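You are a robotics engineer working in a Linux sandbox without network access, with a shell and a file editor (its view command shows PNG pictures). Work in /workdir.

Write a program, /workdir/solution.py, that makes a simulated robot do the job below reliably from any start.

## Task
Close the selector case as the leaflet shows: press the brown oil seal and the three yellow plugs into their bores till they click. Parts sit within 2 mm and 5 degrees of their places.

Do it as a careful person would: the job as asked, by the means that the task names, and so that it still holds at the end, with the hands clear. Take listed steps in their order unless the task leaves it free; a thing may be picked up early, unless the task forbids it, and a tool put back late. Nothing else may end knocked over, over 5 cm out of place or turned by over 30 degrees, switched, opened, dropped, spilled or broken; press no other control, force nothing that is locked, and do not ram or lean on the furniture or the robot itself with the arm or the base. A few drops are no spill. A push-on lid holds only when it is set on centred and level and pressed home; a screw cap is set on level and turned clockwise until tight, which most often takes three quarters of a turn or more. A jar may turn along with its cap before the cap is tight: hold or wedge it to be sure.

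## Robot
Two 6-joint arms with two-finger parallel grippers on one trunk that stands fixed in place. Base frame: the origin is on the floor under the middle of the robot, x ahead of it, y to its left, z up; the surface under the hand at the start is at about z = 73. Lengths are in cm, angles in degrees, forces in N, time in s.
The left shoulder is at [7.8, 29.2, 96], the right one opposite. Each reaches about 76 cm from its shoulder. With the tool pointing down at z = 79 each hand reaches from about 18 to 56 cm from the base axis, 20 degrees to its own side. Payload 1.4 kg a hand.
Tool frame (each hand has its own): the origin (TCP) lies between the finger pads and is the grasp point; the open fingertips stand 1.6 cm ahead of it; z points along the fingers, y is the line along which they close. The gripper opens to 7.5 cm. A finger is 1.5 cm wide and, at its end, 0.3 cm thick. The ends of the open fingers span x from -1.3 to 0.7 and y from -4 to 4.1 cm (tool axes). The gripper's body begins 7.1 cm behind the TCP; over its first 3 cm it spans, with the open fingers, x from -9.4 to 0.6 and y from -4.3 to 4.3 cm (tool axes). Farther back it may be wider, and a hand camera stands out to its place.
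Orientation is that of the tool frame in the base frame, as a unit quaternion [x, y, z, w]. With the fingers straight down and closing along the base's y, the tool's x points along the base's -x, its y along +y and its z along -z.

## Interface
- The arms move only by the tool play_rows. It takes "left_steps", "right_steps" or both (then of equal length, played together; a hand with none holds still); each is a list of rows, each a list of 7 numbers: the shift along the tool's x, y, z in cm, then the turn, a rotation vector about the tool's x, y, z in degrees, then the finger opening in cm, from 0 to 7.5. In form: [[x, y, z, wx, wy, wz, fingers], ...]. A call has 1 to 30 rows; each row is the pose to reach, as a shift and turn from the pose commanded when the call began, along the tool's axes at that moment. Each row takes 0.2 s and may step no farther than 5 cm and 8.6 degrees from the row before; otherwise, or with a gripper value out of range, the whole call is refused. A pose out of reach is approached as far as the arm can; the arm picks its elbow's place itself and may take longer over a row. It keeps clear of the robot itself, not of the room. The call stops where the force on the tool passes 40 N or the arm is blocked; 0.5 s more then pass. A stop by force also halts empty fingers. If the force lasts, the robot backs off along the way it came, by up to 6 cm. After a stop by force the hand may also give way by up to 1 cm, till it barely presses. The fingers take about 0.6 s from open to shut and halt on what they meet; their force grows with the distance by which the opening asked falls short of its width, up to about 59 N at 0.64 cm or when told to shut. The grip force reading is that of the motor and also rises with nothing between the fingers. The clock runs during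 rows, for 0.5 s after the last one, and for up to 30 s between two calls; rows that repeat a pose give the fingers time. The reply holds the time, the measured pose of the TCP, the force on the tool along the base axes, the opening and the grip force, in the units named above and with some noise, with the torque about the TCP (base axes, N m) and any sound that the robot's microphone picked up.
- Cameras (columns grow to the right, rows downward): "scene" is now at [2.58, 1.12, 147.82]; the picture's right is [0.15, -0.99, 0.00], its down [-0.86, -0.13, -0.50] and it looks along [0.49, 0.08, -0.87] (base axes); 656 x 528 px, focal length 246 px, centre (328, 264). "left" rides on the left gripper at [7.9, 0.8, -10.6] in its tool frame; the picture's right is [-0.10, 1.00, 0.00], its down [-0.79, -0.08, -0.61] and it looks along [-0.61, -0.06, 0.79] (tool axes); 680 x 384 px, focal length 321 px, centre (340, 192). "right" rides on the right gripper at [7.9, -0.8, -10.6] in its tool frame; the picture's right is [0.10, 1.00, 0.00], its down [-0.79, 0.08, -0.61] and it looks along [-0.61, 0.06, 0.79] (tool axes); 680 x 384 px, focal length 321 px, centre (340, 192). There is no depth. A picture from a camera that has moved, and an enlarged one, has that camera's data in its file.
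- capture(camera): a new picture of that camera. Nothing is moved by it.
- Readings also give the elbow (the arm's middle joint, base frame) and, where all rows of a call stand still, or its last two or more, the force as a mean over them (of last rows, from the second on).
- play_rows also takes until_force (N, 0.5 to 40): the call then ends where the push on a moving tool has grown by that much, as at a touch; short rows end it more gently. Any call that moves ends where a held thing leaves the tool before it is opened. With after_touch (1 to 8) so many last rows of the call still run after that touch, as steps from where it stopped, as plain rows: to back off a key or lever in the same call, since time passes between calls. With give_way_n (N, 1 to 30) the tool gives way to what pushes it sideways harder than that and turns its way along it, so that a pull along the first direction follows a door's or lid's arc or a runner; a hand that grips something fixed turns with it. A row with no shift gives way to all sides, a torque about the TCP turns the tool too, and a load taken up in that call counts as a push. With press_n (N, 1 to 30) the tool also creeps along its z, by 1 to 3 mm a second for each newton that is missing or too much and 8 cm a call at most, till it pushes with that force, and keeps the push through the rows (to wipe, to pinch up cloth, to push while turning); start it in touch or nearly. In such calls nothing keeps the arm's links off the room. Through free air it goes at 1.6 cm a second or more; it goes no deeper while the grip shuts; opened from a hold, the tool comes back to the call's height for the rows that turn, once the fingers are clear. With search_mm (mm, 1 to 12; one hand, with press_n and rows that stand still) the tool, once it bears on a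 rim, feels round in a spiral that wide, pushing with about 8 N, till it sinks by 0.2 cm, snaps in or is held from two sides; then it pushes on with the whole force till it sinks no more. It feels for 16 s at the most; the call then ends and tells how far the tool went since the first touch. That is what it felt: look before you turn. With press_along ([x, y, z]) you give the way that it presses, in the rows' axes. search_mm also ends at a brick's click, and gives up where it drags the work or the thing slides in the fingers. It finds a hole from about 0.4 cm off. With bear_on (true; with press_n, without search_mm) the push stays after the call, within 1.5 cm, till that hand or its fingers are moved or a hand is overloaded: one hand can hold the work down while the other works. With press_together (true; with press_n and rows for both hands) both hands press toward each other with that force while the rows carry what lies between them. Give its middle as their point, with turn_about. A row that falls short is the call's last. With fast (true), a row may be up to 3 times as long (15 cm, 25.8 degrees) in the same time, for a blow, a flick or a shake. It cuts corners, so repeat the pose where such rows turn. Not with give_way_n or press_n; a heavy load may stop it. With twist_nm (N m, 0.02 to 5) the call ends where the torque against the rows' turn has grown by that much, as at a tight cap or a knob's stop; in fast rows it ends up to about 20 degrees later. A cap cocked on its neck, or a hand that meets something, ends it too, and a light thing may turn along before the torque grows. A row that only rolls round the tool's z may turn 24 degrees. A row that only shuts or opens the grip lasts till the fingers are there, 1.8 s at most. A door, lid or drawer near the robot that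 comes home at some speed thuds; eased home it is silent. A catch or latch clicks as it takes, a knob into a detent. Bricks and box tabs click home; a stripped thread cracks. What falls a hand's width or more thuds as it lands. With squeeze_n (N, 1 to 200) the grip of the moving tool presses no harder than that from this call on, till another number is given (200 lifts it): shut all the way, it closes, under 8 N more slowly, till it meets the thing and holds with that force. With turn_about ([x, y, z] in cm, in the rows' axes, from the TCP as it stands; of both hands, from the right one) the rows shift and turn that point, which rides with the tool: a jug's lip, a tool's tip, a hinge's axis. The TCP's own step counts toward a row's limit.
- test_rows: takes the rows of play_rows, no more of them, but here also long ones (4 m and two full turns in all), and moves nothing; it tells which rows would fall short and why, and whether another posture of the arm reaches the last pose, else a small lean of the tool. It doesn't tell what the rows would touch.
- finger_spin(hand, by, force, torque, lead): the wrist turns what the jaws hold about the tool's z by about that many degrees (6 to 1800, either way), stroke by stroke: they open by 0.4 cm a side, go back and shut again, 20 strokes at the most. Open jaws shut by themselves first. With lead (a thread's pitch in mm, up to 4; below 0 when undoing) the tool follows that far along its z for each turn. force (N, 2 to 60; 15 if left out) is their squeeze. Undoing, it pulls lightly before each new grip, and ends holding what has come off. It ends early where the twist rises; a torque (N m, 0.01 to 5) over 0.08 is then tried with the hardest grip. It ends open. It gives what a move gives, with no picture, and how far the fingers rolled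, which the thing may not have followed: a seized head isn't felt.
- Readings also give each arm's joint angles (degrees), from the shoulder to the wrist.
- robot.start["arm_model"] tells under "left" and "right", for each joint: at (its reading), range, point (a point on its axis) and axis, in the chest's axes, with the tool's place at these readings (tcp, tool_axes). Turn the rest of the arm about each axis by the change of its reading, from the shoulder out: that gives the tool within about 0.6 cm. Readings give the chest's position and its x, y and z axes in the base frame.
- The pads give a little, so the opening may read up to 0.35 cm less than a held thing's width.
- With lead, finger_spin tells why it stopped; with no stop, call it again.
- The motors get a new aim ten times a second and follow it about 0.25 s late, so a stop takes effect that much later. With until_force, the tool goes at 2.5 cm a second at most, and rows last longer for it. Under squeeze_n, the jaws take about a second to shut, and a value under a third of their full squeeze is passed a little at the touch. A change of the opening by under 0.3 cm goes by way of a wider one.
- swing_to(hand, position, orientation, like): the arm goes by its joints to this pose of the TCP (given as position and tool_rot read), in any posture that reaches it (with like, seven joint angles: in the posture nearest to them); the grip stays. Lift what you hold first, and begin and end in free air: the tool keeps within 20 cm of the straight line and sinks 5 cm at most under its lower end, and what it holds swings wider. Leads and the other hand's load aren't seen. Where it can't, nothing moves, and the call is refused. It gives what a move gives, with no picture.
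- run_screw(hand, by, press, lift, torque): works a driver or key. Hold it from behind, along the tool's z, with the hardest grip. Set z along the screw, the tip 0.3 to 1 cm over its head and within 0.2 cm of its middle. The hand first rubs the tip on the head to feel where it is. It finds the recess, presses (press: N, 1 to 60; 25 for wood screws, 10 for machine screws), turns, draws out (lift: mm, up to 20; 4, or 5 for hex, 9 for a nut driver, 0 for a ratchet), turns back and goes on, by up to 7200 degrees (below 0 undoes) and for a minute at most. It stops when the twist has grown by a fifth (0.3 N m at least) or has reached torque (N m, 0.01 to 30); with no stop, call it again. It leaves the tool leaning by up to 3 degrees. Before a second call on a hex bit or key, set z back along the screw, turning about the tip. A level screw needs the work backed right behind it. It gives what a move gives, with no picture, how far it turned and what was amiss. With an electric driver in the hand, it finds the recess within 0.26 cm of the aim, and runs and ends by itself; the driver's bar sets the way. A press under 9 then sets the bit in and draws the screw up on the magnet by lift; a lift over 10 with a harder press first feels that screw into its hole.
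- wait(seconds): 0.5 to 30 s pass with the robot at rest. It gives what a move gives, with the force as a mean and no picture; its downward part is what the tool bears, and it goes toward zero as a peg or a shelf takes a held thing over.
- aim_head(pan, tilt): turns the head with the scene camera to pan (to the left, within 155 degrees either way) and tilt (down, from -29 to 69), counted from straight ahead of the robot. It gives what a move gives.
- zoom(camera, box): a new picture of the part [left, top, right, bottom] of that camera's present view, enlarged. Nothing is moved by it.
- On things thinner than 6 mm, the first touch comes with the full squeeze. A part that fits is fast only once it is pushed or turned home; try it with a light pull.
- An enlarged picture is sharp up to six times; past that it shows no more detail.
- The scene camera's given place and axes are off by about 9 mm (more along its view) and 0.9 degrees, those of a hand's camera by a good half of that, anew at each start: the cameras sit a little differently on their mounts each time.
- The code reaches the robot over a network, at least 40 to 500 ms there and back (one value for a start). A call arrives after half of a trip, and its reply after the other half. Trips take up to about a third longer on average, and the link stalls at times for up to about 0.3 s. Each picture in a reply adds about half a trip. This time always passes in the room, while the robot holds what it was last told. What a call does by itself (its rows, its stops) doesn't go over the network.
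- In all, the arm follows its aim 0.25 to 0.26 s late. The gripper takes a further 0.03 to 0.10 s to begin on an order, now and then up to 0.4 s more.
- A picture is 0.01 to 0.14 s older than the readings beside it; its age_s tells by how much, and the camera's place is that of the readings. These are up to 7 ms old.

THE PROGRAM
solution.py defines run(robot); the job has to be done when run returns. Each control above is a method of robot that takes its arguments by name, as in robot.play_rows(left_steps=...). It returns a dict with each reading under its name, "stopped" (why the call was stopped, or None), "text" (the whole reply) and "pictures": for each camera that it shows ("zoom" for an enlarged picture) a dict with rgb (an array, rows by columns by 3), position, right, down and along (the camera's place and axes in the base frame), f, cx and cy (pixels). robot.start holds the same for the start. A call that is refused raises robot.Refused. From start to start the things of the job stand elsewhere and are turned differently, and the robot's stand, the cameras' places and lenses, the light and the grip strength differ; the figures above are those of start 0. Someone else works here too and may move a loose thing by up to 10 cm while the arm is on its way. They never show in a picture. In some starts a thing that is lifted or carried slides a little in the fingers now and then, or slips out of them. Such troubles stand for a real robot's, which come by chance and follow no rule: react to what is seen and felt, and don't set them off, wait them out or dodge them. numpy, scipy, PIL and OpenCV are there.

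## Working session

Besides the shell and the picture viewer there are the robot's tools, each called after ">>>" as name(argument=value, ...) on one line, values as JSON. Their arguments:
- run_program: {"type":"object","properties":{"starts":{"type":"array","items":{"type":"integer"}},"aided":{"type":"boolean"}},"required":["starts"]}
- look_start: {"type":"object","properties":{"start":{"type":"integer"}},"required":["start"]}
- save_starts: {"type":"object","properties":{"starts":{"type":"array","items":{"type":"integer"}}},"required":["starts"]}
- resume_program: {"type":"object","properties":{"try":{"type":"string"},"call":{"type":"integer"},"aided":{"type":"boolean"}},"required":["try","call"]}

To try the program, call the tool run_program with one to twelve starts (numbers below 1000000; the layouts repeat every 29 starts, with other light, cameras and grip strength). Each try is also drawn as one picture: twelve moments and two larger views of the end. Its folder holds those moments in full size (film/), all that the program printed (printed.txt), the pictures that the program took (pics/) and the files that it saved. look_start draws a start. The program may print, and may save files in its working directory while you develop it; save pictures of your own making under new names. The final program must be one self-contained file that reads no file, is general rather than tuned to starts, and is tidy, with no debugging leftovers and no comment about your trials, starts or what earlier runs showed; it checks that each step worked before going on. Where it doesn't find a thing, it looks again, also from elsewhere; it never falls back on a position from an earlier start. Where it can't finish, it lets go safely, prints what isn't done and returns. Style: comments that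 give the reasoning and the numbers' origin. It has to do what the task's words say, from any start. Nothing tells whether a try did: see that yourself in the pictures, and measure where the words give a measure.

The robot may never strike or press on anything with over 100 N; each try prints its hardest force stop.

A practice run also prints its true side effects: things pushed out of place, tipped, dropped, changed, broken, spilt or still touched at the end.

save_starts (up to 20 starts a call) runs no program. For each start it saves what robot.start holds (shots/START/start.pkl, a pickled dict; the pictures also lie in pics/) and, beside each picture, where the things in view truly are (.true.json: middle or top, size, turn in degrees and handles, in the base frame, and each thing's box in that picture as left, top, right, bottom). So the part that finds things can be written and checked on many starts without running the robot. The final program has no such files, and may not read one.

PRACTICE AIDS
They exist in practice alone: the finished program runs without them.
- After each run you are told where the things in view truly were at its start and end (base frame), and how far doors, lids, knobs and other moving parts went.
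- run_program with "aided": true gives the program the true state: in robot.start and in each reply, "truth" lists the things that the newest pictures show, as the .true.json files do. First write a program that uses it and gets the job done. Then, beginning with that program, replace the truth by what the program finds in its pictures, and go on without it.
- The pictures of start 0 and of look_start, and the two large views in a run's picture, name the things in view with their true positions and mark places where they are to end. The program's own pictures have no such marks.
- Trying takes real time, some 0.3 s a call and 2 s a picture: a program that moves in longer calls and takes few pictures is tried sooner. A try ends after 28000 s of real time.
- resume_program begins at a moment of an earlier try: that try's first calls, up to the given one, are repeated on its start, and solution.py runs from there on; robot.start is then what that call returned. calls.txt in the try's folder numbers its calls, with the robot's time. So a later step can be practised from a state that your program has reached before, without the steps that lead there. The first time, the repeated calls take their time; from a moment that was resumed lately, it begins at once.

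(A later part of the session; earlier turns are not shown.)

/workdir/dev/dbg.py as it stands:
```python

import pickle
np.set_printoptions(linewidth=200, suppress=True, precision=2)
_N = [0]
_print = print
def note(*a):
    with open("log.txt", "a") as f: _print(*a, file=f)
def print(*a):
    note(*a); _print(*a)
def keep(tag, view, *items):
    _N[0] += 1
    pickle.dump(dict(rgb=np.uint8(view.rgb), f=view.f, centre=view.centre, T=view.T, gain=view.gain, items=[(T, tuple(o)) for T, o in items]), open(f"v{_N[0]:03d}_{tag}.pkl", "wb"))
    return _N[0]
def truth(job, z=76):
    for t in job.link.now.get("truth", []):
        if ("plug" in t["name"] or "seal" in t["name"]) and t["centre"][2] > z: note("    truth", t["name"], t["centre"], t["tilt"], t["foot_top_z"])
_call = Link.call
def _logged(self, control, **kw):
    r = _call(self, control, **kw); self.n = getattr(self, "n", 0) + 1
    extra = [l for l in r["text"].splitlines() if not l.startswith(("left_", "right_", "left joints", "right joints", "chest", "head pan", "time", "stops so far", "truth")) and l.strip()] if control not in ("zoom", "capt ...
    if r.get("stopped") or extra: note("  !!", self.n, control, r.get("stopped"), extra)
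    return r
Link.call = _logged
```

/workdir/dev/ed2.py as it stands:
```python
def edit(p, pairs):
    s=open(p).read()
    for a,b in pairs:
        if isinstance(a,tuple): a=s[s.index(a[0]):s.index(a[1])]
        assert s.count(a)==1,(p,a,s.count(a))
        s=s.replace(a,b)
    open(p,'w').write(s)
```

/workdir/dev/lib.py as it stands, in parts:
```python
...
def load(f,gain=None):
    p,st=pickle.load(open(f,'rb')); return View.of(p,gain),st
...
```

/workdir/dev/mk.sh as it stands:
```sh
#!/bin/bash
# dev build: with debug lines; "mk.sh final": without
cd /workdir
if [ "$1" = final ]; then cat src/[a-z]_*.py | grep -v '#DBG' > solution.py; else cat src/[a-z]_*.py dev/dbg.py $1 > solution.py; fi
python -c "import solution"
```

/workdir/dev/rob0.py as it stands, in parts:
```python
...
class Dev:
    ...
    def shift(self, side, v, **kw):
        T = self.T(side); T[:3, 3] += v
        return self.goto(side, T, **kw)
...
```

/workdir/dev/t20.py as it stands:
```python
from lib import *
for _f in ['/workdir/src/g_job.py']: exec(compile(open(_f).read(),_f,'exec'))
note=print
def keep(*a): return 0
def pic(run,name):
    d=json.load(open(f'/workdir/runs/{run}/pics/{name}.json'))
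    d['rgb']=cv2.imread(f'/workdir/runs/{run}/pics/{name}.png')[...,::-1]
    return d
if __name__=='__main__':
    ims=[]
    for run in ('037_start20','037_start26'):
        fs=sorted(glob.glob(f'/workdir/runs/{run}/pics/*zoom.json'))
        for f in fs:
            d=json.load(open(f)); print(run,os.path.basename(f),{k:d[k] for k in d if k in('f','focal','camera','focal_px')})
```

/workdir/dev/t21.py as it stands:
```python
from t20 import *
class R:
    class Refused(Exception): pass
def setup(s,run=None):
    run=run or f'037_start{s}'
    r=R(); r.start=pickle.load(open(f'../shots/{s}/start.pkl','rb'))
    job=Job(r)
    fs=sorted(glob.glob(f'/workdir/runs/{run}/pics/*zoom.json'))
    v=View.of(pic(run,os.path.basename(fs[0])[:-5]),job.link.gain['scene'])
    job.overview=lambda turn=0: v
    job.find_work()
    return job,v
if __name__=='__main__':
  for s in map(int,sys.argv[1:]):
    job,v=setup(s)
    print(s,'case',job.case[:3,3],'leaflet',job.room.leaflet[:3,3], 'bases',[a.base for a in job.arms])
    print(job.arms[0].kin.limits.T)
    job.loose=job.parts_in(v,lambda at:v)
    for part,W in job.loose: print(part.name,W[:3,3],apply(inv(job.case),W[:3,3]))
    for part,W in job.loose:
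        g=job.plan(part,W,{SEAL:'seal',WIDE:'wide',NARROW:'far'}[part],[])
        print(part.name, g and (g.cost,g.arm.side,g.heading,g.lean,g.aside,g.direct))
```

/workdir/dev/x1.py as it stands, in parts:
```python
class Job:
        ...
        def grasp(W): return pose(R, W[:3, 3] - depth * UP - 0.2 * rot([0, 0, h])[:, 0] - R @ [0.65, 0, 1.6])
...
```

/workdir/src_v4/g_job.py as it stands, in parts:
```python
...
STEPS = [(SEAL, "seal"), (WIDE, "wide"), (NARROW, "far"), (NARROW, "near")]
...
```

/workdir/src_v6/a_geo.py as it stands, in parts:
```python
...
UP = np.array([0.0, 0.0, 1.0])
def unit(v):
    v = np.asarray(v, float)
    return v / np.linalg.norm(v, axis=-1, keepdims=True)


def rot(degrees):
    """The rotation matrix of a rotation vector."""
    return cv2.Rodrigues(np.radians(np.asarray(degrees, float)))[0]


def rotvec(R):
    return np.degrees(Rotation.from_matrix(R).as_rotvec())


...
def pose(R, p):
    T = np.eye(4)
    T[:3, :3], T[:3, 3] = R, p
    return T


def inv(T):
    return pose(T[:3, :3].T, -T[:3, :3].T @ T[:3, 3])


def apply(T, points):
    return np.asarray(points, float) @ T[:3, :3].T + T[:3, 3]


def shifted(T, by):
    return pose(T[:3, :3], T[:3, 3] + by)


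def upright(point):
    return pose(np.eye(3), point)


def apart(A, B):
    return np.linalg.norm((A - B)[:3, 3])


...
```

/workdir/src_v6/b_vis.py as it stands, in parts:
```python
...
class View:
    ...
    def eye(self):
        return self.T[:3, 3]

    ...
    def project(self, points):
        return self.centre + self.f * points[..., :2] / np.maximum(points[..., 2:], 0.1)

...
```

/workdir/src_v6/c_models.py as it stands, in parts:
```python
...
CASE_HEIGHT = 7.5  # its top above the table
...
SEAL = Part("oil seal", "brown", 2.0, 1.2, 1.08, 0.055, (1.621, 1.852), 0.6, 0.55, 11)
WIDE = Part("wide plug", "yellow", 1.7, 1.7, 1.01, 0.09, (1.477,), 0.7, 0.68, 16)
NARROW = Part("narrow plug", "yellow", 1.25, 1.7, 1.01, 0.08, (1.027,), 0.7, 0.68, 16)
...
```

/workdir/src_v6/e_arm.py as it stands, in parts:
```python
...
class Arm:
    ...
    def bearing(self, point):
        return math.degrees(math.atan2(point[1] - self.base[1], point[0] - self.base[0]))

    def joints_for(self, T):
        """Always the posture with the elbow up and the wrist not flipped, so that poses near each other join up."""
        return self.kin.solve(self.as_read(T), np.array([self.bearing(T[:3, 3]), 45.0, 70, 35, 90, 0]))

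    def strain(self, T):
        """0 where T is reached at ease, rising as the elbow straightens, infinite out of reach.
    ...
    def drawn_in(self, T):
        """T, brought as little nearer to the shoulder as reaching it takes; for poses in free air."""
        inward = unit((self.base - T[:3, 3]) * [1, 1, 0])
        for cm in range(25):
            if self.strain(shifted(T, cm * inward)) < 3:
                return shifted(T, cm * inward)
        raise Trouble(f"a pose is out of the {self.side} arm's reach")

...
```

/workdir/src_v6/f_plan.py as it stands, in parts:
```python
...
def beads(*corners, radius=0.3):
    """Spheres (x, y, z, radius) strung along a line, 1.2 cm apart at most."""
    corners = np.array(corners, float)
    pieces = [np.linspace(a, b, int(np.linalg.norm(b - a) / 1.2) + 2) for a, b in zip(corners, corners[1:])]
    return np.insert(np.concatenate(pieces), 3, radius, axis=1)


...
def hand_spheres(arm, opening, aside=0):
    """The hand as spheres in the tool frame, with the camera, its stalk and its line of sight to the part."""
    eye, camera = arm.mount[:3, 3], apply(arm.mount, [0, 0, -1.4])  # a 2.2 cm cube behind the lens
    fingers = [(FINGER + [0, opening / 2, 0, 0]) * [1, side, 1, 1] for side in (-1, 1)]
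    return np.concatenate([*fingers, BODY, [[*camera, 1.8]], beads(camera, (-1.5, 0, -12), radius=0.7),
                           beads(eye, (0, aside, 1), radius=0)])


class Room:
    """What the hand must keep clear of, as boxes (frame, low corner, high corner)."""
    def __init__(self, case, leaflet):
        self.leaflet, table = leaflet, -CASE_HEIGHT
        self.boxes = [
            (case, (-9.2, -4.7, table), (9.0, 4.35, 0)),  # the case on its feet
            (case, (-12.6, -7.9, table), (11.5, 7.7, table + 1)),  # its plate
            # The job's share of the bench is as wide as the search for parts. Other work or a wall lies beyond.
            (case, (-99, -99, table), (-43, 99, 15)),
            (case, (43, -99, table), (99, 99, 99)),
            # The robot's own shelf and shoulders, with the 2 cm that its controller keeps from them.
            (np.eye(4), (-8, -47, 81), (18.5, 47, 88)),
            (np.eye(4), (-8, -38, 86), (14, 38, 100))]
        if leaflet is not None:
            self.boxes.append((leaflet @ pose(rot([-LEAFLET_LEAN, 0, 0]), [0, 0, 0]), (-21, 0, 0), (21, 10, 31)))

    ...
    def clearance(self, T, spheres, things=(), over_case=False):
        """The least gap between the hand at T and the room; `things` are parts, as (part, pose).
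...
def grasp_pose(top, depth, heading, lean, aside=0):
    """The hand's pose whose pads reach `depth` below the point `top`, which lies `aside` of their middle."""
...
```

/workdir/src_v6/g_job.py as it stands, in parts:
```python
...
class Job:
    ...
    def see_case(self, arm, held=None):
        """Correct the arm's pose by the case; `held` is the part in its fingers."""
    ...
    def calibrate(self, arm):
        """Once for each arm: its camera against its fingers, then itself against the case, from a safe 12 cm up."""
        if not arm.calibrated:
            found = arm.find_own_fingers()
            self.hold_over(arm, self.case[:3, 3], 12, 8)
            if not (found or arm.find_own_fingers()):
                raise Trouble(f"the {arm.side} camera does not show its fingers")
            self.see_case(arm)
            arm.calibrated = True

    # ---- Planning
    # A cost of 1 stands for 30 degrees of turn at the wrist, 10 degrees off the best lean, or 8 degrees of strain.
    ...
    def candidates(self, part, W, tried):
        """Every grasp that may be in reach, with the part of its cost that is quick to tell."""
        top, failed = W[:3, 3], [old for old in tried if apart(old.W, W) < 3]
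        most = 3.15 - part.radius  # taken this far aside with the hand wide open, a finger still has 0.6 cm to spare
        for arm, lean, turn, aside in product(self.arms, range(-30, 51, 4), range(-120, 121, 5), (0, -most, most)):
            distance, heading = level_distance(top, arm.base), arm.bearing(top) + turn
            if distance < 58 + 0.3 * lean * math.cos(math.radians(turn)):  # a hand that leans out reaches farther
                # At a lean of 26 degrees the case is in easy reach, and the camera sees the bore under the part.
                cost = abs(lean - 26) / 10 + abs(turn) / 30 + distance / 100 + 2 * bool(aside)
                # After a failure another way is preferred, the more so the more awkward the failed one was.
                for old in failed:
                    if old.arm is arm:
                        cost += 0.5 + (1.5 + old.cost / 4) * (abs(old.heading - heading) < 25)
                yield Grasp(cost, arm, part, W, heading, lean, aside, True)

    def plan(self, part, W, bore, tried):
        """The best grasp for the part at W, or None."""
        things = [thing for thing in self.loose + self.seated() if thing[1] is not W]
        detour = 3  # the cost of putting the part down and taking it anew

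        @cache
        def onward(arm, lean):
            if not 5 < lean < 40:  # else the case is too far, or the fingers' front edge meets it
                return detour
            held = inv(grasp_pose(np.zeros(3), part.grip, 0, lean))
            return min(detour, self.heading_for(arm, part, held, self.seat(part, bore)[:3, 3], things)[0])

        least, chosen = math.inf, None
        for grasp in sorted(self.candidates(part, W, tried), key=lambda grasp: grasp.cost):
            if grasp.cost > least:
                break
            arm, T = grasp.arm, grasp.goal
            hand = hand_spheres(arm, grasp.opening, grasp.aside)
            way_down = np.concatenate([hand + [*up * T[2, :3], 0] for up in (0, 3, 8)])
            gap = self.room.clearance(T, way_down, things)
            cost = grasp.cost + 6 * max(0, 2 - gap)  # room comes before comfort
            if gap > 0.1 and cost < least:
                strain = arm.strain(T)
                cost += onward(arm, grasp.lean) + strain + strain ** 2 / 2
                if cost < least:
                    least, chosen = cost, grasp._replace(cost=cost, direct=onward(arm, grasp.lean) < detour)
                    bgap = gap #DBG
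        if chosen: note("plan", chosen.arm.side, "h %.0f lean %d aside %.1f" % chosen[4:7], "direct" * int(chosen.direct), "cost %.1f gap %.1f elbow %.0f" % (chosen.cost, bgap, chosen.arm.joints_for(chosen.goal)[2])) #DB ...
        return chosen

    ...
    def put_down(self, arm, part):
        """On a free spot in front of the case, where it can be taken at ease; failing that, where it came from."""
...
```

```bash
cd /workdir/dev; python - <<'EOF'
from ed2 import edit
edit('/workdir/src/f_plan.py',[
("""            (case, (43, -99, table), (99, 99, 99)),
            # The robot's own shelf and shoulders, with the 2 cm that its controller keeps from them.
            (np.eye(4), (-8, -47, 81), (18.5, 47, 88)),
            (np.eye(4), (-8, -38, 86), (14, 38, 100))]
""","""            (case, (43, -99, table), (99, 99, 99)),
            (self.robot, (-10, -43, 80), (16, 43, 86)),  # the shelf that carries the arms
            (self.robot, (-1, -37, 86), (13, 37, 100))]  # their shoulders
"""),
("""        self.leaflet, table = leaflet, -CASE_HEIGHT
""","""        self.leaflet, table = leaflet, -CASE_HEIGHT
        self.robot = np.eye(4)  # where the robot stands; the head's idea of the case may put it 2 cm off
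"""),
])
edit('/workdir/src/g_job.py',[
("""            self.see_case(arm)
            arm.calibrated = True
""","""            self.see_case(arm)
            self.room.robot[:2, 3] = arm.shift[:2]
            arm.calibrated = True
"""),
("range(-30, 51, 4)","range(-38, 51, 4)"),
])
EOF
cat > t25.py <<'EOF'
from t21 import *
import t20
t20.note=lambda *a:None
lay=pickle.load(open('lay29.pkl','rb'))
def mk(s):
    C,L,tr=lay[s]; r=R(); r.start=pickle.load(open(f'../shots/{s}/start.pkl','rb'))
    job=Job(r); job.case=C; job.room=Room(C,L); return job
P={p.name:p for p in (SEAL,WIDE,NARROW)}; B={SEAL:'seal',WIDE:'wide',NARROW:'far'}
if __name__=='__main__':
  for s in map(int,sys.argv[1:]):
    job=mk(s); tr=lay[s][2]
    job.loose=[(P[n],upright([c[0],c[1],73+P[n].height])) for c,n in tr.items()]
    for part,W in job.loose:
        g=job.plan(part,W,B[part],[])
        if not g: print(s,part.name,W[:3,3],'NONE'); continue
        hand=hand_spheres(g.arm,g.opening,g.aside)
        gap=min(job.room.clearance(shifted(g.goal,u*UP),hand,[t for t in job.loose if t[1] is not W]) for u in (0,3,8))
        if g.cost>4 or gap<1.5: print(s,part.name,W[:3,3],'cost %.1f'%g.cost,g.arm.side,'h %.0f lean %d aside %.1f'%g[4:7],g.direct,'gap %.1f'%gap,g.arm.joints_for(g.goal))
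EOF
python t25.py $(seq 0 28)
```

```text
1 wide plug [66.6 -7.2 74.7] cost 12.6 right h 41 lean 46 aside 0.0 False gap 1.1 [ 17.2   71.14  53.17  12.15  73.38 -16.76]
3 narrow plug [65.4  0.1 74.7] cost 20.6 right h 37 lean 50 aside 1.9 False gap 0.1 [23.06 73.2  51.88  5.75 79.46 -8.99]
5 narrow plug [ 44.4 -46.6  74.7] cost 5.0 right h -23 lean 6 aside 0.0 True gap 1.6 [-23.38  49.69  85.22  39.09  90.    -0.  ]
13 oil seal [45.  25.5 74.2] cost 4.3 left h -17 lean 14 aside 0.0 True gap 1.6 [  6.68  39.48 105.55  21.18  87.61  -9.64]
13 wide plug [39.2 50.2 74.7] cost 10.6 left h 21 lean 22 aside -1.4 True gap 0.7 [-34.15  33.82 116.22   8.46  85.22 -11.94]
13 narrow plug [21.6 26.6 74.7] cost 7.6 left h -12 lean -18 aside 0.0 False gap 2.0 [ 12.37  29.57 133.83  34.6   90.     0.  ]
15 wide plug [69.9 23.9 74.7] cost 5.6 left h -5 lean 46 aside 0.0 False gap 7.2 [ 5.44 67.12 62.04  4.85 90.   -0.  ]
18 oil seal [67.2 26.9 74.2] cost 4.4 left h -23 lean 38 aside 0.0 True gap 1.7 [  0.22  67.72  56.63  19.86  76.28 -18.22]
18 narrow plug [66.   9.5 74.7] cost 5.7 left h -4 lean 38 aside 0.0 True gap 2.9 [ 20.81  73.69  43.79  25.75 100.34  13.5 ]
20 wide plug [20.  40.  74.7] cost 10.3 left h 36 lean -26 aside 0.0 False gap 1.7 [-35.54  38.76 122.37  44.87  90.01   0.  ]
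25 wide plug [43.6 -6.8 74.7] cost 5.8 right h 7 lean 26 aside 1.4 True gap 1.6 [ 32.01  39.25 107.02   9.94 100.8   23.03]
25 narrow plug [51.4 16.  74.7] cost 6.5 left h -87 lean 38 aside 0.0 True gap 1.6 [  8.32  52.48  83.    35.89  52.85 -75.89]
26 wide plug [21.3 38.2 74.7] cost 9.2 left h 48 lean -18 aside 0.0 False gap 1.8 [-35.3   30.76 131.31  35.51  86.04  12.32]
28 narrow plug [44.5 11.6 74.7] cost 4.0 right h 62 lean 30 aside 0.0 True gap 1.6 [ 45.82  61.26  65.55  24.22  81.89 -14.3 ]
```

```bash
cd /workdir/dev; cat > t26.py <<'EOF'
from t25 import *
def valid(job,top,part):
    c=apply(inv(job.case),top); l=apply(inv(job.room.leaflet),top); r=part.radius+0.5
    if -12.6-r<c[0]<11.5+r and -7.9-r<c[1]<7.7+r: return False
    if abs(l[0])<21+r and l[1]>-r: return False
    return c[1]>-25 and c[0]>-34 and c[0]<40
if __name__=='__main__':
  for s in map(int,sys.argv[1:]):
    job=mk(s); part=NARROW; print(s,job.case[:2,3])
    for y in range(20,-26,-2):
        row=''
        for x in range(-34,35,2):
            top=apply(job.case,[x,y,part.height-CASE_HEIGHT])
            if not valid(job,top,part): row+='  '; continue
            if -10<y<8 and abs(x)>20 and top[0]>28 or (y<=-12 and top[0]>30): row+='. '; continue
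            g=job.plan(part,upright(top),'far',[])
            row+=('# ' if not g else '. ' if g.cost<5 else '%d '%min(9,g.cost/2.5))
        print(f'{y:4d} {row}',flush=True)
EOF
(OMP_NUM_THREADS=1 python t26.py 3 2 18 > m1.txt &  OMP_NUM_THREADS=1 python t26.py 20 5 1 > m2.txt; wait); cat m1.txt m2.txt
```

```text
Still running in the background as job /tmp/bash_jobs.1000/0643a604332c (pid 6873).
```

```bash
cd /workdir/dev; cat /tmp/bash_jobs.1000/0643a604332c/rc 2>/dev/null; cat m1.txt m2.txt
```

```text
3 [53.64  0.98]
  20 3 3 3 3 3 3 3 3 4 4 6                                               8 
  18 2 2 2 2 2 2 2 2 2 2 2                                               3 
  16 2 2 2 2 2 2 2 2 2 2 2 2 2 3 4 7 9 # # 7 4 3 2 2 2 2 2               2 
  14 . . . . . . . . . . . 2 2 2 3 4 7 9 6 4 3 2 2 2 2 . . . . . . . . . . 
  12 . . . . . . . . . . . . 2 2 4 6 7 8 7 6 5 3 2 . . . . . . . . . . . . 
  10 . . . . . . . . . . . 3 4 5 # # # # # # 7 5 4 3 . . . . . . . . . . . 
   8 . . . . . . . . . .                             3 . . . . . . . . . . 
   6 . . . . . . . . . .                             3 . . . . . . . . . . 
   4 . . . . . . . . . .                             2 . . . . . . . . . . 
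   2 . . . . . . . . . .                             . . . . . . . . . . . 
   0 . . . . . . . . . .                             . . . . . . . . . . . 
  -2 . . . . . . . . . .                             . . . . . . . . . . . 
  -4 . . . . . . . . . .                             . . . . . . . . . . . 
  -6 . . . . . . . . . .                             . . . . . . . . . . . 
  -8 . . . . . . . . . .                             . . . . . . . . . . . 
 -10 . . . . . . . . . . . . . 2 2 2 2 2 2 2 2 . . . . . . . . . . . . . . 
 -12 . . . . . . . . . . . . . . . . . . . . . . . . . . . . . . . . . . . 
 -14 . . . . . . . . . . . . . . . . . . . . . . . . . . . . . . . . . . . 
 -16 . . . . . . . . . . . . . . . . . . . . . . . . . . . . . . . . . . . 
 -18 . . . . . . . . . . . . . . . . . . . . . . . . . . . . . . . . . . . 
 -20 . . . . . . . . . . . . . . . . . . . . . . . . . . . . . . . . . . . 
 -22 . . . . . . . . . . . . . . . . . . . . . . . . . . . . . . . . . . . 
 -24 . . . . . . . . . . . . . . . . . . . . . . . . . . . . . . . . . . . 
2 [58.72  1.26]
  20                                               # # # # # # # # # # # # 
  18 #                                               # # # # # # # # # # # 
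  16 #                                               # # # # 6 5 5 5 4 4 5 
  14 #                                               7 4 3 3 3 2 2 2 2 2 2 
  12 7                                             4 2 2 2 2 2 2 2 2 2 2 2 
  10 6                               # # # # # # 7 5 4 2 2 2 2 . . . . . . 
   8 3               3 4                             5 . . . . . . . . . . 
   6 . . . . . . . . . 3                             5 . . . . . . . . . . 
   4 . . . . . . . . . 2                             4 . . . . . . . . . . 
   2 . . . . . . . . . 2                             3 . . . . . . . . . . 
   0 . . . . . . . . . 2                             3 . . . . . . . . . . 
  -2 . . . . . . . . . 2                             2 . . . . . . . . . . 
  -4 . . . . . . . . . 2                             2 . . . . . . . . . . 
  -6 . . . . . . . . . 2                             2 . . . . . . . . . . 
  -8 . . . . . . . . . .                             . . . . . . . . . . . 
 -10 . . . . . . . . . . . 2 2 2 2 2 2 2 2 2 2 2 . . . . . . . . . . . . . 
 -12 . . . . . . . . . . . . . . . . . . . . . . . . . . . . . . . . . . . 
 -14 . . . . . . . . . . . . . . . . . . . . . . . . . . . . . . . . . . . 
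 -16 . . . . . . . . . . . . . . . . . . . . . . . . . . . . . . . . . . . 
 -18 . . . . . . . . . . . . . . . . . . . . . . . . . . . . . . . . . . . 
 -20 . . . . . . . . . . . . . . . . . . . . . . . . . . . . . . . . . . . 
 -22 . . . . . . . . . . . . . . . . . . . . . . . . . . . . . . . . . . . 
 -24 . . . . . . . . . . . . . . . . . . . . . . . . . . . . . . . . . . . 
18 [51.16 24.6 ]
  20   . . . .                                               # # # # # # # 
  18   . . . .                                               # # # # # # # 
  16   . . . . . . . . . . . . 2 2 2 3 3 4 4 4 4 5 5 6 6 9 # # # # # # # # 
  14   . . . . . . . . . . . . . . . . . . . . . . 2 2 3 6 # # # # # # # # 
  12   . . . . . . . . . . . . . . . . . . . . . . 2 2 3 5 8 # # # # # # # 
  10   . . . . . . . . . . . . 2 3 3 4 4 4 4 4 5 5 5 4 4 5 7 # # # # # # # 
   8   . . . . . . . . .                             5 5 4 7 8 # # # # # # 
   6   . . . . . . . . .                             6 4 4 5 . . . . . . . 
   4   . . . . . . . . .                             7 4 2 3 . . . . . . . 
   2   . . . . . . . . .                             8 4 . 2 . . . . . . . 
   0   . . . . . . . . .                             7 3 . . . . . . . . . 
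  -2   . . . . . . . . .                             5 2 . . . . . . . . . 
  -4   . . . . . . . . .                             3 . . . . . . . . . . 
  -6   . . . . . . . . .                             . . . . . . . . . . . 
  -8   . . . . . . . . .                             . . . . . . . . . . . 
 -10   3 . . . . . . . . . . . 2 2 2 2 2 2 2 2 2 2 2 . . . . . . 2 2 2 2 2 
20 [40.65 35.03]
  20                                               5 . . . . 2 2 2 4 # # # 
  18                                               2 . . . . . 2 2 2 4 # # 
  16 . . . . . . . . . . . . . 2 2 2 2 2 2 2 2 . . . . . . . . . 2 2 2 4 # 
  14 . . . . . . . . . . . . . . . . . . . . . . . . . . . . . . . 2 2 3 5 
  12 . . . . . . . . . . . . . . . . . . . . . . . . . . . . . . . . 2 2 3 
  10 . . . . . . . . . . . . . 2 3 3 3 3 3 3 3 3 2 . . . . . . . . . . 2 2 
   8 . . . . . . . . . .                             . . . . . . . . . 2 2 
   6 . . . . . . . . . .                             . . . . . . . . . . . 
   4 . . . . . . . . . .                             2 . . . . . . . . . . 
   2 . . . . . . . . . .                             3 . . . . . . . . . . 
   0 . . . . . . . . . .                             4 . . . . . . . . . . 
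  -2 . . . . . . . . . .                             3 . . . . . . . . . . 
  -4 . . . . . . . . . .                             2 . . . . . . . . . . 
  -6 . . . . . . . . . .                             . . . . . . . . . . . 
  -8 2 . . . 2 2 2 . . .                             . . . . . . . . . . . 
 -10 3 . 2 3 3 3 3 3 3 2 2 3 3 2 2 2 2 2 2 2 2 2 2 . . . . . . . . . . . . 
 -12 3 3 3 3 4 6 7 5 4 3 2 . . . . . . . . . . . . . . . . . . . . . . . . 
 -14 3 3 3 5 7 # # 8 7 4 3 2 . . . . . . . . . . . . . . . . . . . . . . . 
 -16 4 4 5 # # # # # # 6 4 3 2 . . . . . . . . . . . . . . . . . . . . . . 
 -18 7 # # # # # # # # # 5 3 3 2 . . . . . . . . . . . . . . . . . . . . . 
 -20 # # # # # # # # # # # 5 3 3 2 . . . . . . . . . . . . . . . . . . . . 
 -22 # # # # # # # # # # # # 5 3 3 2 . . . . . . . . . . . . . . . . . . . 
 -24 # # # # # # # # # # # # # 5 3 3 2 . . . . . . . . . . . . . . . . . . 
5 [ 38.78 -37.21]
  20   5 3 2 2 2 . . . . 3 5                                             3 
  18   3 2 2 2 . . . . . 2 2                                             . 
  16   2 2 2 . . . . . . . . . . 2 2 2 2 2 . . . . . . . . . . . . . . . . 
  14   2 2 . . . . . . . . . . . . . . . . . . . . . . . . . . . . . . . . 
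  12   2 . . . . . . . . . . . . . . . . . . . . . . . . . . . . . . . . . 
  10   . . . . . . . . . . . 2 3 3 3 3 3 3 3 3 2 . . . . . . . . . . . . . 
   8   . . . . . . . . .                             . . . . . . . . . . . 
   6   . . . . . . . . .                             . . . . . . . . . . . 
   4   . . . . . . . . .                             2 . . . . . . . . . . 
   2   . . . . . . . . .                             2 . . . . . . . . . . 
   0   . . . . . . . . .                             2 . . . . . . . . . . 
  -2   . . . . . . . . .                             . . . . . . . . . . . 
  -4   . . . . . . . . .                             . . . . . . . . . . . 
  -6   . . . . . . . . .                             . . . . . . . . . . . 
  -8   . . . . . . . . .                             . . . 2 2 . . . . . . 
 -10   . . . . . . . . . . . . 2 2 2 2 2 2 2 3 3 3 3 2 3 3 3 3 3 2 . . . . 
 -12   . . . . . . . . . . . . . . . . . . . . . . 3 4 6 6 7 5 3 3 3 . . . 
```

```bash
kill -- -$(cat /tmp/bash_jobs.1000/0643a604332c/pid) 2>/dev/null; cd /workdir/dev; cat > t27.py <<'EOF'
from t25 import *
job=mk(3); part=NARROW
for c in ([1,11.8],[1,10],[-3,10]):
  top=apply(job.case,[*c,part.height-CASE_HEIGHT]); print(c,top)
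  for tau in (0,8,-8,15,-15,22,-22):
    res=[]
    for arm in job.arms:
      b=arm.bearing(top)
      for aside in (0,-1.9,1.9):
        op=min(7.5,2*(part.radius+abs(aside)+1)); hand=hand_spheres(arm,op,aside)
        for lean,turn in product(range(10,63,4),range(-60,61,5)):
            h=b+turn
            T=grasp_pose(np.zeros(3),part.grip,h,lean,aside)
            T=pose(rot(rot([0,0,h])[:,0]*tau),top)@T
            gap=job.room.clearance(T,np.concatenate([hand+[*up*T[2,:3],0] for up in (0,3,8)]))
            if gap>0.1 and (not res or gap>min(r[0] for r in sorted(res)[-2:])):
                st=arm.strain(T)
                low=(apply(T,hand[:,:3])[:,2]-hand[:,3])
                if st<2.5: res.append((round(float(gap),1),arm.side,round(h),lean,aside,round(st,1),round(float(low.min()-73),1)))
    print('  tau',tau,sorted(res)[-2:],flush=True)
EOF
OMP_NUM_THREADS=1 timeout 500 python t27.py
```

```text
[1, 11.8] [65.43 -0.12 74.7 ]
  tau 0 [(0.6, 'right', 67, 58, 0, np.float64(1.9), -0.6), (0.9, 'right', 72, 62, 0, np.float64(2.3), -1.7)]
  tau 8 [(0.7, 'right', 42, 50, 1.9, np.float64(2.0), 0.3), (0.8, 'left', -72, 62, -1.9, np.float64(2.3), -1.4)]
  tau -8 [(1.0, 'right', 77, 58, 0, np.float64(2.5), -0.5), (1.0, 'right', 77, 62, 0, np.float64(1.8), -1.5)]
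  tau 15 [(1.0, 'left', -77, 58, -1.9, np.float64(2.4), 0.0), (1.0, 'left', -77, 62, -1.9, np.float64(1.9), -1.0)]
  tau -15 [(1.0, 'right', 77, 58, 1.9, np.float64(2.3), 0.1), (1.0, 'right', 82, 54, 0, np.float64(2.3), 0.5)]
  tau 22 [(0.7, 'left', -82, 58, -1.9, np.float64(1.8), 0.4), (0.8, 'left', -82, 54, -1.9, np.float64(2.1), 0.4)]
  tau -22 [(0.8, 'right', 82, 54, 1.9, np.float64(2.0), 0.4), (0.9, 'right', 82, 50, 1.9, np.float64(2.5), 0.4)]
[1, 10] [63.63 -0.11 74.7 ]
  tau 0 []
  tau 8 []
  tau -8 []
  tau 15 []
  tau -15 []
  tau 22 []
  tau -22 []
[-3, 10] [63.67  3.89 74.7 ]
  tau 0 []
  tau 8 []
  tau -8 []
  tau 15 []
  tau -15 []
  tau 22 []
  tau -22 [(0.2, 'left', -34, 42, -1.9, np.float64(2.4), -1.0)]
```

```bash
cd /workdir/dev; cat > t28.py <<'EOF'
from t25 import *
part=NARROW
C,L,tr=lay[3]
for e in ([0,0,0],[1.5,0,0],[0,1.5,0],[0,-1.5,0],[-1.5,0,0]):
  for c in ([1,11.8],[1,11.4],[0.6,11.4],[1,11.0]):
    job=mk(3); job.case=shifted(C,e); job.room=Room(job.case,shifted(L,e))
    top=apply(job.case,[*c,part.height-CASE_HEIGHT])
    g=job.plan(part,upright(top),'far',[])
    if not g: print(e,c,'NONE'); continue
    hand=hand_spheres(g.arm,g.opening,g.aside); T=g.goal
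    S=np.concatenate([hand+[*up*T[2,:3],0] for up in (0,3,8)])
    gaps=[job.room.clearance(T,S[k:k+1]) for k in range(len(S))]; k=int(np.argmin(gaps))
    print(e,c,'cost %.1f'%g.cost,g.arm.side,'h %.0f lean %d aside %.1f'%g[4:7],'gap %.1f'%gaps[k],'elbow %.0f'%g.arm.joints_for(T)[2],hand[k%len(hand)],k//len(hand),apply(inv(job.case)@T,S[k,:3]),flush=True)
EOF
OMP_NUM_THREADS=1 timeout 500 python t28.py; grep -h "^plan" ../runs/036_start{148,177,206,235}/log.txt | grep -v direct
```

```text
[0, 0, 0] [1, 11.8] cost 20.3 right h 37 lean 50 aside 1.9 gap 0.2 elbow 52 [ 0.35  5.95 -5.9   0.3 ] 0 [ 1.21  4.83 -1.43]
[0, 0, 0] [1, 11.4] cost 24.9 right h 62 lean 50 aside 0.0 gap 0.2 elbow 36 [ 0.35  4.45 -5.9   0.3 ] 0 [ 3.97  4.82 -1.43]
[0, 0, 0] [0.6, 11.4] cost 24.8 left h -62 lean 50 aside 0.0 gap 0.1 elbow 37 [ 0.35 -4.45 -5.9   0.3 ] 0 [-2.24  4.76 -1.43]
[0, 0, 0] [1, 11.0] NONE
[1.5, 0, 0] [1, 11.8] cost 25.4 right h 41 lean 50 aside 1.9 gap 0.2 elbow 37 [ 0.35  5.95 -5.9   0.3 ] 0 [ 1.75  4.86 -1.43]
[1.5, 0, 0] [1, 11.4] NONE
[1.5, 0, 0] [0.6, 11.4] NONE
[1.5, 0, 0] [1, 11.0] NONE
[0, 1.5, 0] [1, 11.8] cost 21.5 right h 38 lean 50 aside 1.9 gap 0.2 elbow 47 [ 0.35  5.95 -5.9   0.3 ] 0 [ 1.35  4.83 -1.43]
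[0, 1.5, 0] [1, 11.4] cost 25.6 left h -56 lean 50 aside -1.9 gap 0.2 elbow 38 [ 0.35 -5.95 -5.9   0.3 ] 0 [-1.37  4.84 -1.43]
[0, 1.5, 0] [0.6, 11.4] cost 25.0 left h -56 lean 50 aside -1.9 gap 0.2 elbow 40 [ 0.35 -5.95 -5.9   0.3 ] 0 [-1.73  4.83 -1.43]
[0, 1.5, 0] [1, 11.0] NONE
[0, -1.5, 0] [1, 11.8] cost 20.0 right h 56 lean 50 aside 0.0 gap 0.3 elbow 46 [ 0.3  3.7 -7.4  0.3] 0 [ 4.57  4.93 -0.43]
[0, -1.5, 0] [1, 11.4] cost 22.4 right h 61 lean 50 aside 0.0 gap 0.1 elbow 42 [ 0.35  4.45 -5.9   0.3 ] 0 [ 3.83  4.76 -1.43]
[0, -1.5, 0] [0.6, 11.4] cost 23.0 right h 61 lean 50 aside 0.0 gap 0.1 elbow 41 [ 0.35  4.45 -5.9   0.3 ] 0 [ 3.47  4.78 -1.43]
[0, -1.5, 0] [1, 11.0] NONE
[-1.5, 0, 0] [1, 11.8] cost 18.2 right h 57 lean 50 aside 0.0 gap 0.4 elbow 51 [ 0.35  4.45 -5.9   0.3 ] 0 [ 3.44  5.01 -1.43]
[-1.5, 0, 0] [1, 11.4] cost 20.1 right h 62 lean 50 aside 0.0 gap 0.2 elbow 48 [ 0.35  4.45 -5.9   0.3 ] 0 [ 4.04  4.85 -1.43]
[-1.5, 0, 0] [0.6, 11.4] cost 20.3 left h -62 lean 50 aside 0.0 gap 0.1 elbow 48 [ 0.35 -4.45 -5.9   0.3 ] 0 [-2.3   4.79 -1.43]
[-1.5, 0, 0] [1, 11.0] cost 22.4 right h 68 lean 50 aside 0.0 gap 0.1 elbow 43 [ 0.35  4.45 -5.9   0.3 ] 0 [ 4.61  4.75 -1.43]
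plan right h 58 lean 50 aside 0.0  cost 19.3 gap 0.4 elbow 46
plan right h 43 lean 50 aside 1.9  cost 19.4 gap 0.3 elbow 54
plan right h 37 lean 50 aside 1.9  cost 22.4 gap 0.1 elbow 46
plan right h 37 lean 46 aside 1.9  cost 19.3 gap 0.4 elbow 50
plan right h 41 lean 50 aside 1.9  cost 20.3 gap 0.3 elbow 50
plan right h 36 lean 50 aside 1.9  cost 19.0 gap 0.2 elbow 58
plan right h 36 lean 50 aside 1.9  cost 22.5 gap 0.1 elbow 45
plan right h 56 lean 50 aside 0.0  cost 19.0 gap 0.4 elbow 47
```

```bash
cd /workdir/dev; cat > t29.py <<'EOF'
from t25 import *
def check(job,part,top):
    g=job.plan(part,upright(top),B[part],[])
    if not g: print(top,'NONE'); return
    arm=g.arm; hand=hand_spheres(arm,g.opening,g.aside); ns=len(hand)-len(beads(arm.mount[:3,3],(0,g.aside,1)))
    T=g._replace(lean=min(g.lean,30),aside=0).goal
    A=shifted(T,6*unit((T@arm.mount-g.W)[:3,3])+9*UP)
    rise=job.case[2,3]+7+part.height-top[2]
    out=[]
    for X in [A]+[shifted(g.goal,dz*UP) for dz in (8,3,rise)]:
        try: Y=arm.drawn_in(X)
        except Trouble: out.append('FAIL'); continue
        sight=job.room.clearance(np.eye(4),beads((Y@arm.mount)[:3,3],top,radius=0))
        cam=apply(inv(Y@arm.mount),top); px=arm.lens.project(cam)
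        out.append('[mv %.0f/%.0f gap %.1f sight %.1f px %d,%d]'%(apart(X,Y),np.linalg.norm(rotvec(X[:3,:3].T@Y[:3,:3])),job.room.clearance(Y,hand[:ns]),sight,*px))
    print(top[:2],'cost %.1f'%g.cost,arm.side,'h %.0f lean %d aside %.1f'%g[4:7],*out,flush=True)
if __name__=='__main__':
    job=mk(20)
    for xy in ((20,40),(21.3,38.2),(18.5,40),(19,33),(21.6,26.6),(19,26),(19,18),(20,10),(24,30),(19,45),(15,47),(12,49),(22,44)):
        check(job,WIDE,np.array([*xy,74.7]))
EOF
OMP_NUM_THREADS=1 timeout 550 python t29.py
```

```text
[20. 40.] cost 10.3 left h 36 lean -26 aside 0.0 [mv 0/0 gap 3.3 sight 2.8 px 343,157] [mv 0/0 gap 1.7 sight 2.9 px 344,155] [mv 0/0 gap 2.2 sight 2.6 px 342,163] [mv 0/0 gap 3.4 sight 3.2 px 346,148]
[21.3 38.2] cost 8.9 left h 48 lean -18 aside 0.0 [mv 0/0 gap 3.3 sight 3.5 px 342,145] [mv 0/0 gap 2.6 sight 3.6 px 343,140] [mv 0/0 gap 2.4 sight 3.0 px 341,157] [mv 0/0 gap 3.9 sight 4.0 px 344,125]
[18.5 40. ] cost 15.3 left h 24 lean -34 aside -1.4 [mv 0/0 gap 3.3 sight 2.4 px 344,170] [mv 0/0 gap 1.4 sight 2.1 px 325,171] [mv 0/0 gap 1.8 sight 1.9 px 315,172] [mv 0/0 gap 3.2 sight 2.2 px 332,171]
[19. 33.] cost 11.4 left h -12 lean -30 aside 0.0 [mv 0/0 gap 3.7 sight 2.6 px 344,163] [mv 0/0 gap 1.7 sight 2.6 px 345,162] [mv 0/0 gap 1.8 sight 2.5 px 342,167] [mv 0/0 gap 3.4 sight 2.7 px 347,159]
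[21.6 26.6] cost 7.6 left h -12 lean -18 aside 0.0 [mv 0/0 gap 3.4 sight 3.4 px 342,145] [mv 0/0 gap 2.6 sight 3.6 px 343,140] [mv 0/0 gap 2.6 sight 3.0 px 341,157] [mv 0/0 gap 4.2 sight 4.0 px 344,125]
[19. 26.] cost 9.2 left h -2 lean -30 aside 0.0 [mv 0/0 gap 3.9 sight 2.5 px 344,163] [mv 0/0 gap 2.2 sight 2.5 px 345,162] [mv 0/0 gap 3.0 sight 2.4 px 342,167] [mv 0/0 gap 3.7 sight 2.6 px 347,159]
[19. 18.] cost 10.1 left h -3 lean -30 aside 0.0 [mv 0/0 gap 3.9 sight 2.5 px 344,163] [mv 0/0 gap 2.1 sight 2.5 px 345,162] [mv 0/0 gap 3.0 sight 2.4 px 342,167] [mv 0/0 gap 3.7 sight 2.6 px 347,159]
[20. 10.] cost 8.7 right h 156 lean 50 aside 0.0 [mv 0/0 gap 6.6 sight 6.5 px 345,59] [mv 0/0 gap 2.3 sight 6.6 px 351,-3] [mv 0/0 gap 2.4 sight 6.6 px 343,103] [mv 0/0 gap 3.9 sight 6.5 px 362,-139]
[24. 30.] cost 2.5 left h -70 lean 26 aside 0.0 [mv 0/0 gap 3.5 sight 5.0 px 334,64] [mv 0/0 gap 2.9 sight 5.3 px 333,41] [mv 0/0 gap 2.0 sight 4.6 px 336,113] [mv 0/0 gap 5.0 sight 6.1 px 329,-28]
[19. 45.] cost 6.9 left h 4 lean 6 aside -1.4 [mv 0/0 gap 1.6 sight 2.0 px 338,100] [mv 0/0 gap 2.4 sight 2.5 px 314,89] [mv 0/0 gap 1.8 sight 2.6 px 310,134] [mv 0/0 gap 3.8 sight 2.5 px 318,50]
[15. 47.] cost 8.0 left h 62 lean -22 aside 0.0 [mv 0/0 gap 3.4 sight 2.7 px 343,151] [mv 0/0 gap 2.3 sight 2.8 px 344,147] [mv 0/0 gap 3.0 sight 2.5 px 341,160] [mv 0/0 gap 3.7 sight 3.1 px 345,137]
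[12. 49.] cost 7.6 left h 72 lean -18 aside 0.0 [mv 0/0 gap 4.2 sight 3.9 px 342,145] [mv 0/0 gap 3.9 sight 4.1 px 343,140] [mv 0/0 gap 3.9 sight 3.5 px 341,157] [mv 0/0 gap 3.9 sight 4.5 px 344,125]
[22. 44.] cost 2.8 left h -14 lean 18 aside 0.0 [mv 0/0 gap 1.1 sight 2.8 px 335,76] [mv 0/0 gap 3.3 sight 2.8 px 335,58] [mv 0/0 gap 2.3 sight 2.8 px 337,119] [mv 0/0 gap 5.8 sight 2.8 px 333,2]
```

```bash
cd /workdir/dev; python - <<'EOF'
from ed2 import edit
edit('/workdir/src/f_plan.py',[
("""            (self.robot, (-10, -43, 80), (16, 43, 86)),  # the shelf that carries the arms
            (self.robot, (-1, -37, 86), (13, 37, 100))]  # their shoulders
""","""            # The shelf that carries the arms, and their shoulders. The controller keeps clear of them only by its
            # readings, so both are 1 cm bigger all round than the hands' pictures show them.
            (self.robot, (-11, -44, 79), (17, 44, 87)),
            (self.robot, (-2, -38, 86), (14, 38, 100))]
"""),
])
edit('/workdir/src/g_job.py',[
("""            cost = grasp.cost + 6 * max(0, 2 - gap)  # room comes before comfort
            if gap > 0.1 and cost < least:
""","""            # Room comes before comfort. As a last resort it counts on the 0.4 cm by which the head may misplace a part.
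            cost = grasp.cost + 6 * max(0, 2 - gap) + 10 * (gap < 0.1)
            if gap > -0.4 and cost < least:
"""),
("""        for arm, lean, turn, aside in product(""","""        # Leaning back, the hand gets in front of its own shelf. Past these leans its body or camera meets the bench.
        for arm, lean, turn, aside in product("""),
])
EOF
cat > t30.py <<'EOF'
from t25 import *
t20.note=print
class Stop(Exception): pass
for s in map(int,sys.argv[1:]):
    job=mk(s); tr=lay[s][2]
    job.loose=[(P[n],upright([c[0],c[1],73+P[n].height])) for c,n in tr.items()]
    for part,bore in STEPS:
        print(s,bore,end=' ')
        g=min(filter(None,[job.plan(part,W,bore,[]) for k,W in job.loose if k is part]),key=lambda g:g.cost)
        job.loose=[x for x in job.loose if x[1] is not g.W]
        if not g.direct:
            arm=g.arm; job.grasp=g; arm.held=inv(g.goal)@g.W; arm.held[1,3]=0
            got=[]
            arm.swing=arm.move=lambda *T:None; arm.settle_at=got.append; job.release=lambda *a:None
            job.put_down(arm,part); W=upright((got[0]@arm.held)[:3,3]-UP)
            job.plan(part,W,bore,[g])
        job.fitted[bore]=part
EOF
OMP_NUM_THREADS=1 timeout 550 python t30.py 20 26 13 3
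```

```text
20 seal plan left h 29 lean 26 aside 0.0 direct cost 1.0 gap 2.6 elbow 139
20 wide plan left h 31 lean -26 aside 0.0  cost 15.3 gap 0.9 elbow 122
put down [33.5  16.67 74.7 ] -25.85936744858545 2.740958357677565
plan left h -26 lean 26 aside 0.0 direct cost 0.3 gap 3.1 elbow 144
20 far plan left h -11 lean 26 aside 0.0 direct cost 1.5 gap 2.2 elbow 101
plan left h -36 lean 26 aside 0.0 direct cost 1.1 gap 2.2 elbow 114
20 near plan left h -11 lean 26 aside 0.0 direct cost 1.5 gap 2.2 elbow 101
26 seal plan left h 16 lean 26 aside 0.0 direct cost 0.8 gap 2.2 elbow 111
26 wide plan left h 48 lean -26 aside 0.0  cost 12.1 gap 1.5 elbow 123
put down [33.73 16.8  74.7 ] -25.440847849199148 2.7245478125467404
plan left h -25 lean 26 aside 0.0 direct cost 0.3 gap 3.3 elbow 143
26 far plan left h -22 lean 14 aside 0.0 direct cost 2.3 gap 1.9 elbow 95
plan left h -76 lean 26 aside 0.0 direct cost 2.0 gap 2.1 elbow 160
26 near plan left h -22 lean 14 aside 0.0 direct cost 2.3 gap 1.9 elbow 95
13 seal plan left h -17 lean 14 aside 0.0 direct cost 4.3 gap 1.6 elbow 106
13 wide plan left h 21 lean 22 aside -1.4 direct cost 10.6 gap 0.7 elbow 116
13 far plan left h -12 lean -26 aside 0.0  cost 8.4 gap 2.2 elbow 126
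plan left h 1 lean 26 aside 0.0 direct cost 0.7 gap 2.1 elbow 85
13 near plan left h -12 lean -26 aside 0.0  cost 8.4 gap 2.2 elbow 126
put down [32.88 17.51 74.7 ] -24.958687512185268 2.93594593686554
plan left h -25 lean 26 aside 0.0 direct cost 0.3 gap 2.3 elbow 146
3 seal plan left h -13 lean 26 aside 0.0 direct cost 0.4 gap 4.2 elbow 119
3 wide plan left h -10 lean 26 aside 0.0 direct cost 0.5 gap 5.4 elbow 98
3 far plan right h 37 lean 50 aside 1.9  cost 20.6 gap 0.1 elbow 52
plan right h 49 lean 30 aside 0.0 direct cost 0.8 gap 5.3 elbow 122
3 near plan right h 37 lean 50 aside 1.9  cost 20.6 gap 0.1 elbow 52
put down [35.64  1.14 74.7 ] 46.417087682868825 0.22524664489259694
plan right h 46 lean 26 aside 0.0 direct cost 0.4 gap 7.5 elbow 111
```

```bash
cd /workdir; dev/mk.sh; cat dev/sum.sh
```

```text
#!/bin/bash
# only what is unusual
for d in /workdir/runs/$1_start*; do echo -n "${d##*_} "; grep "Trying again\|Giving up\|not clear\|no click\|Not done\|TROUBLE\|!!\|^==\|NOT DONE\|END\|rim press\|Error\|Traceback\|WARN\|^ press " $d/log.txt | sed "s/play_rows None \['heard: snap'\]/SNAP/; s/^  !! [0-9]* SNAP/S/; s/^ press /p/; s/^ rim press /r/; s/^== .* \(\w*\) t=.*/=\1/; s/END \[.*\]/END/" | cut -c1-200 | tr '\n' ' '; echo; done
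```

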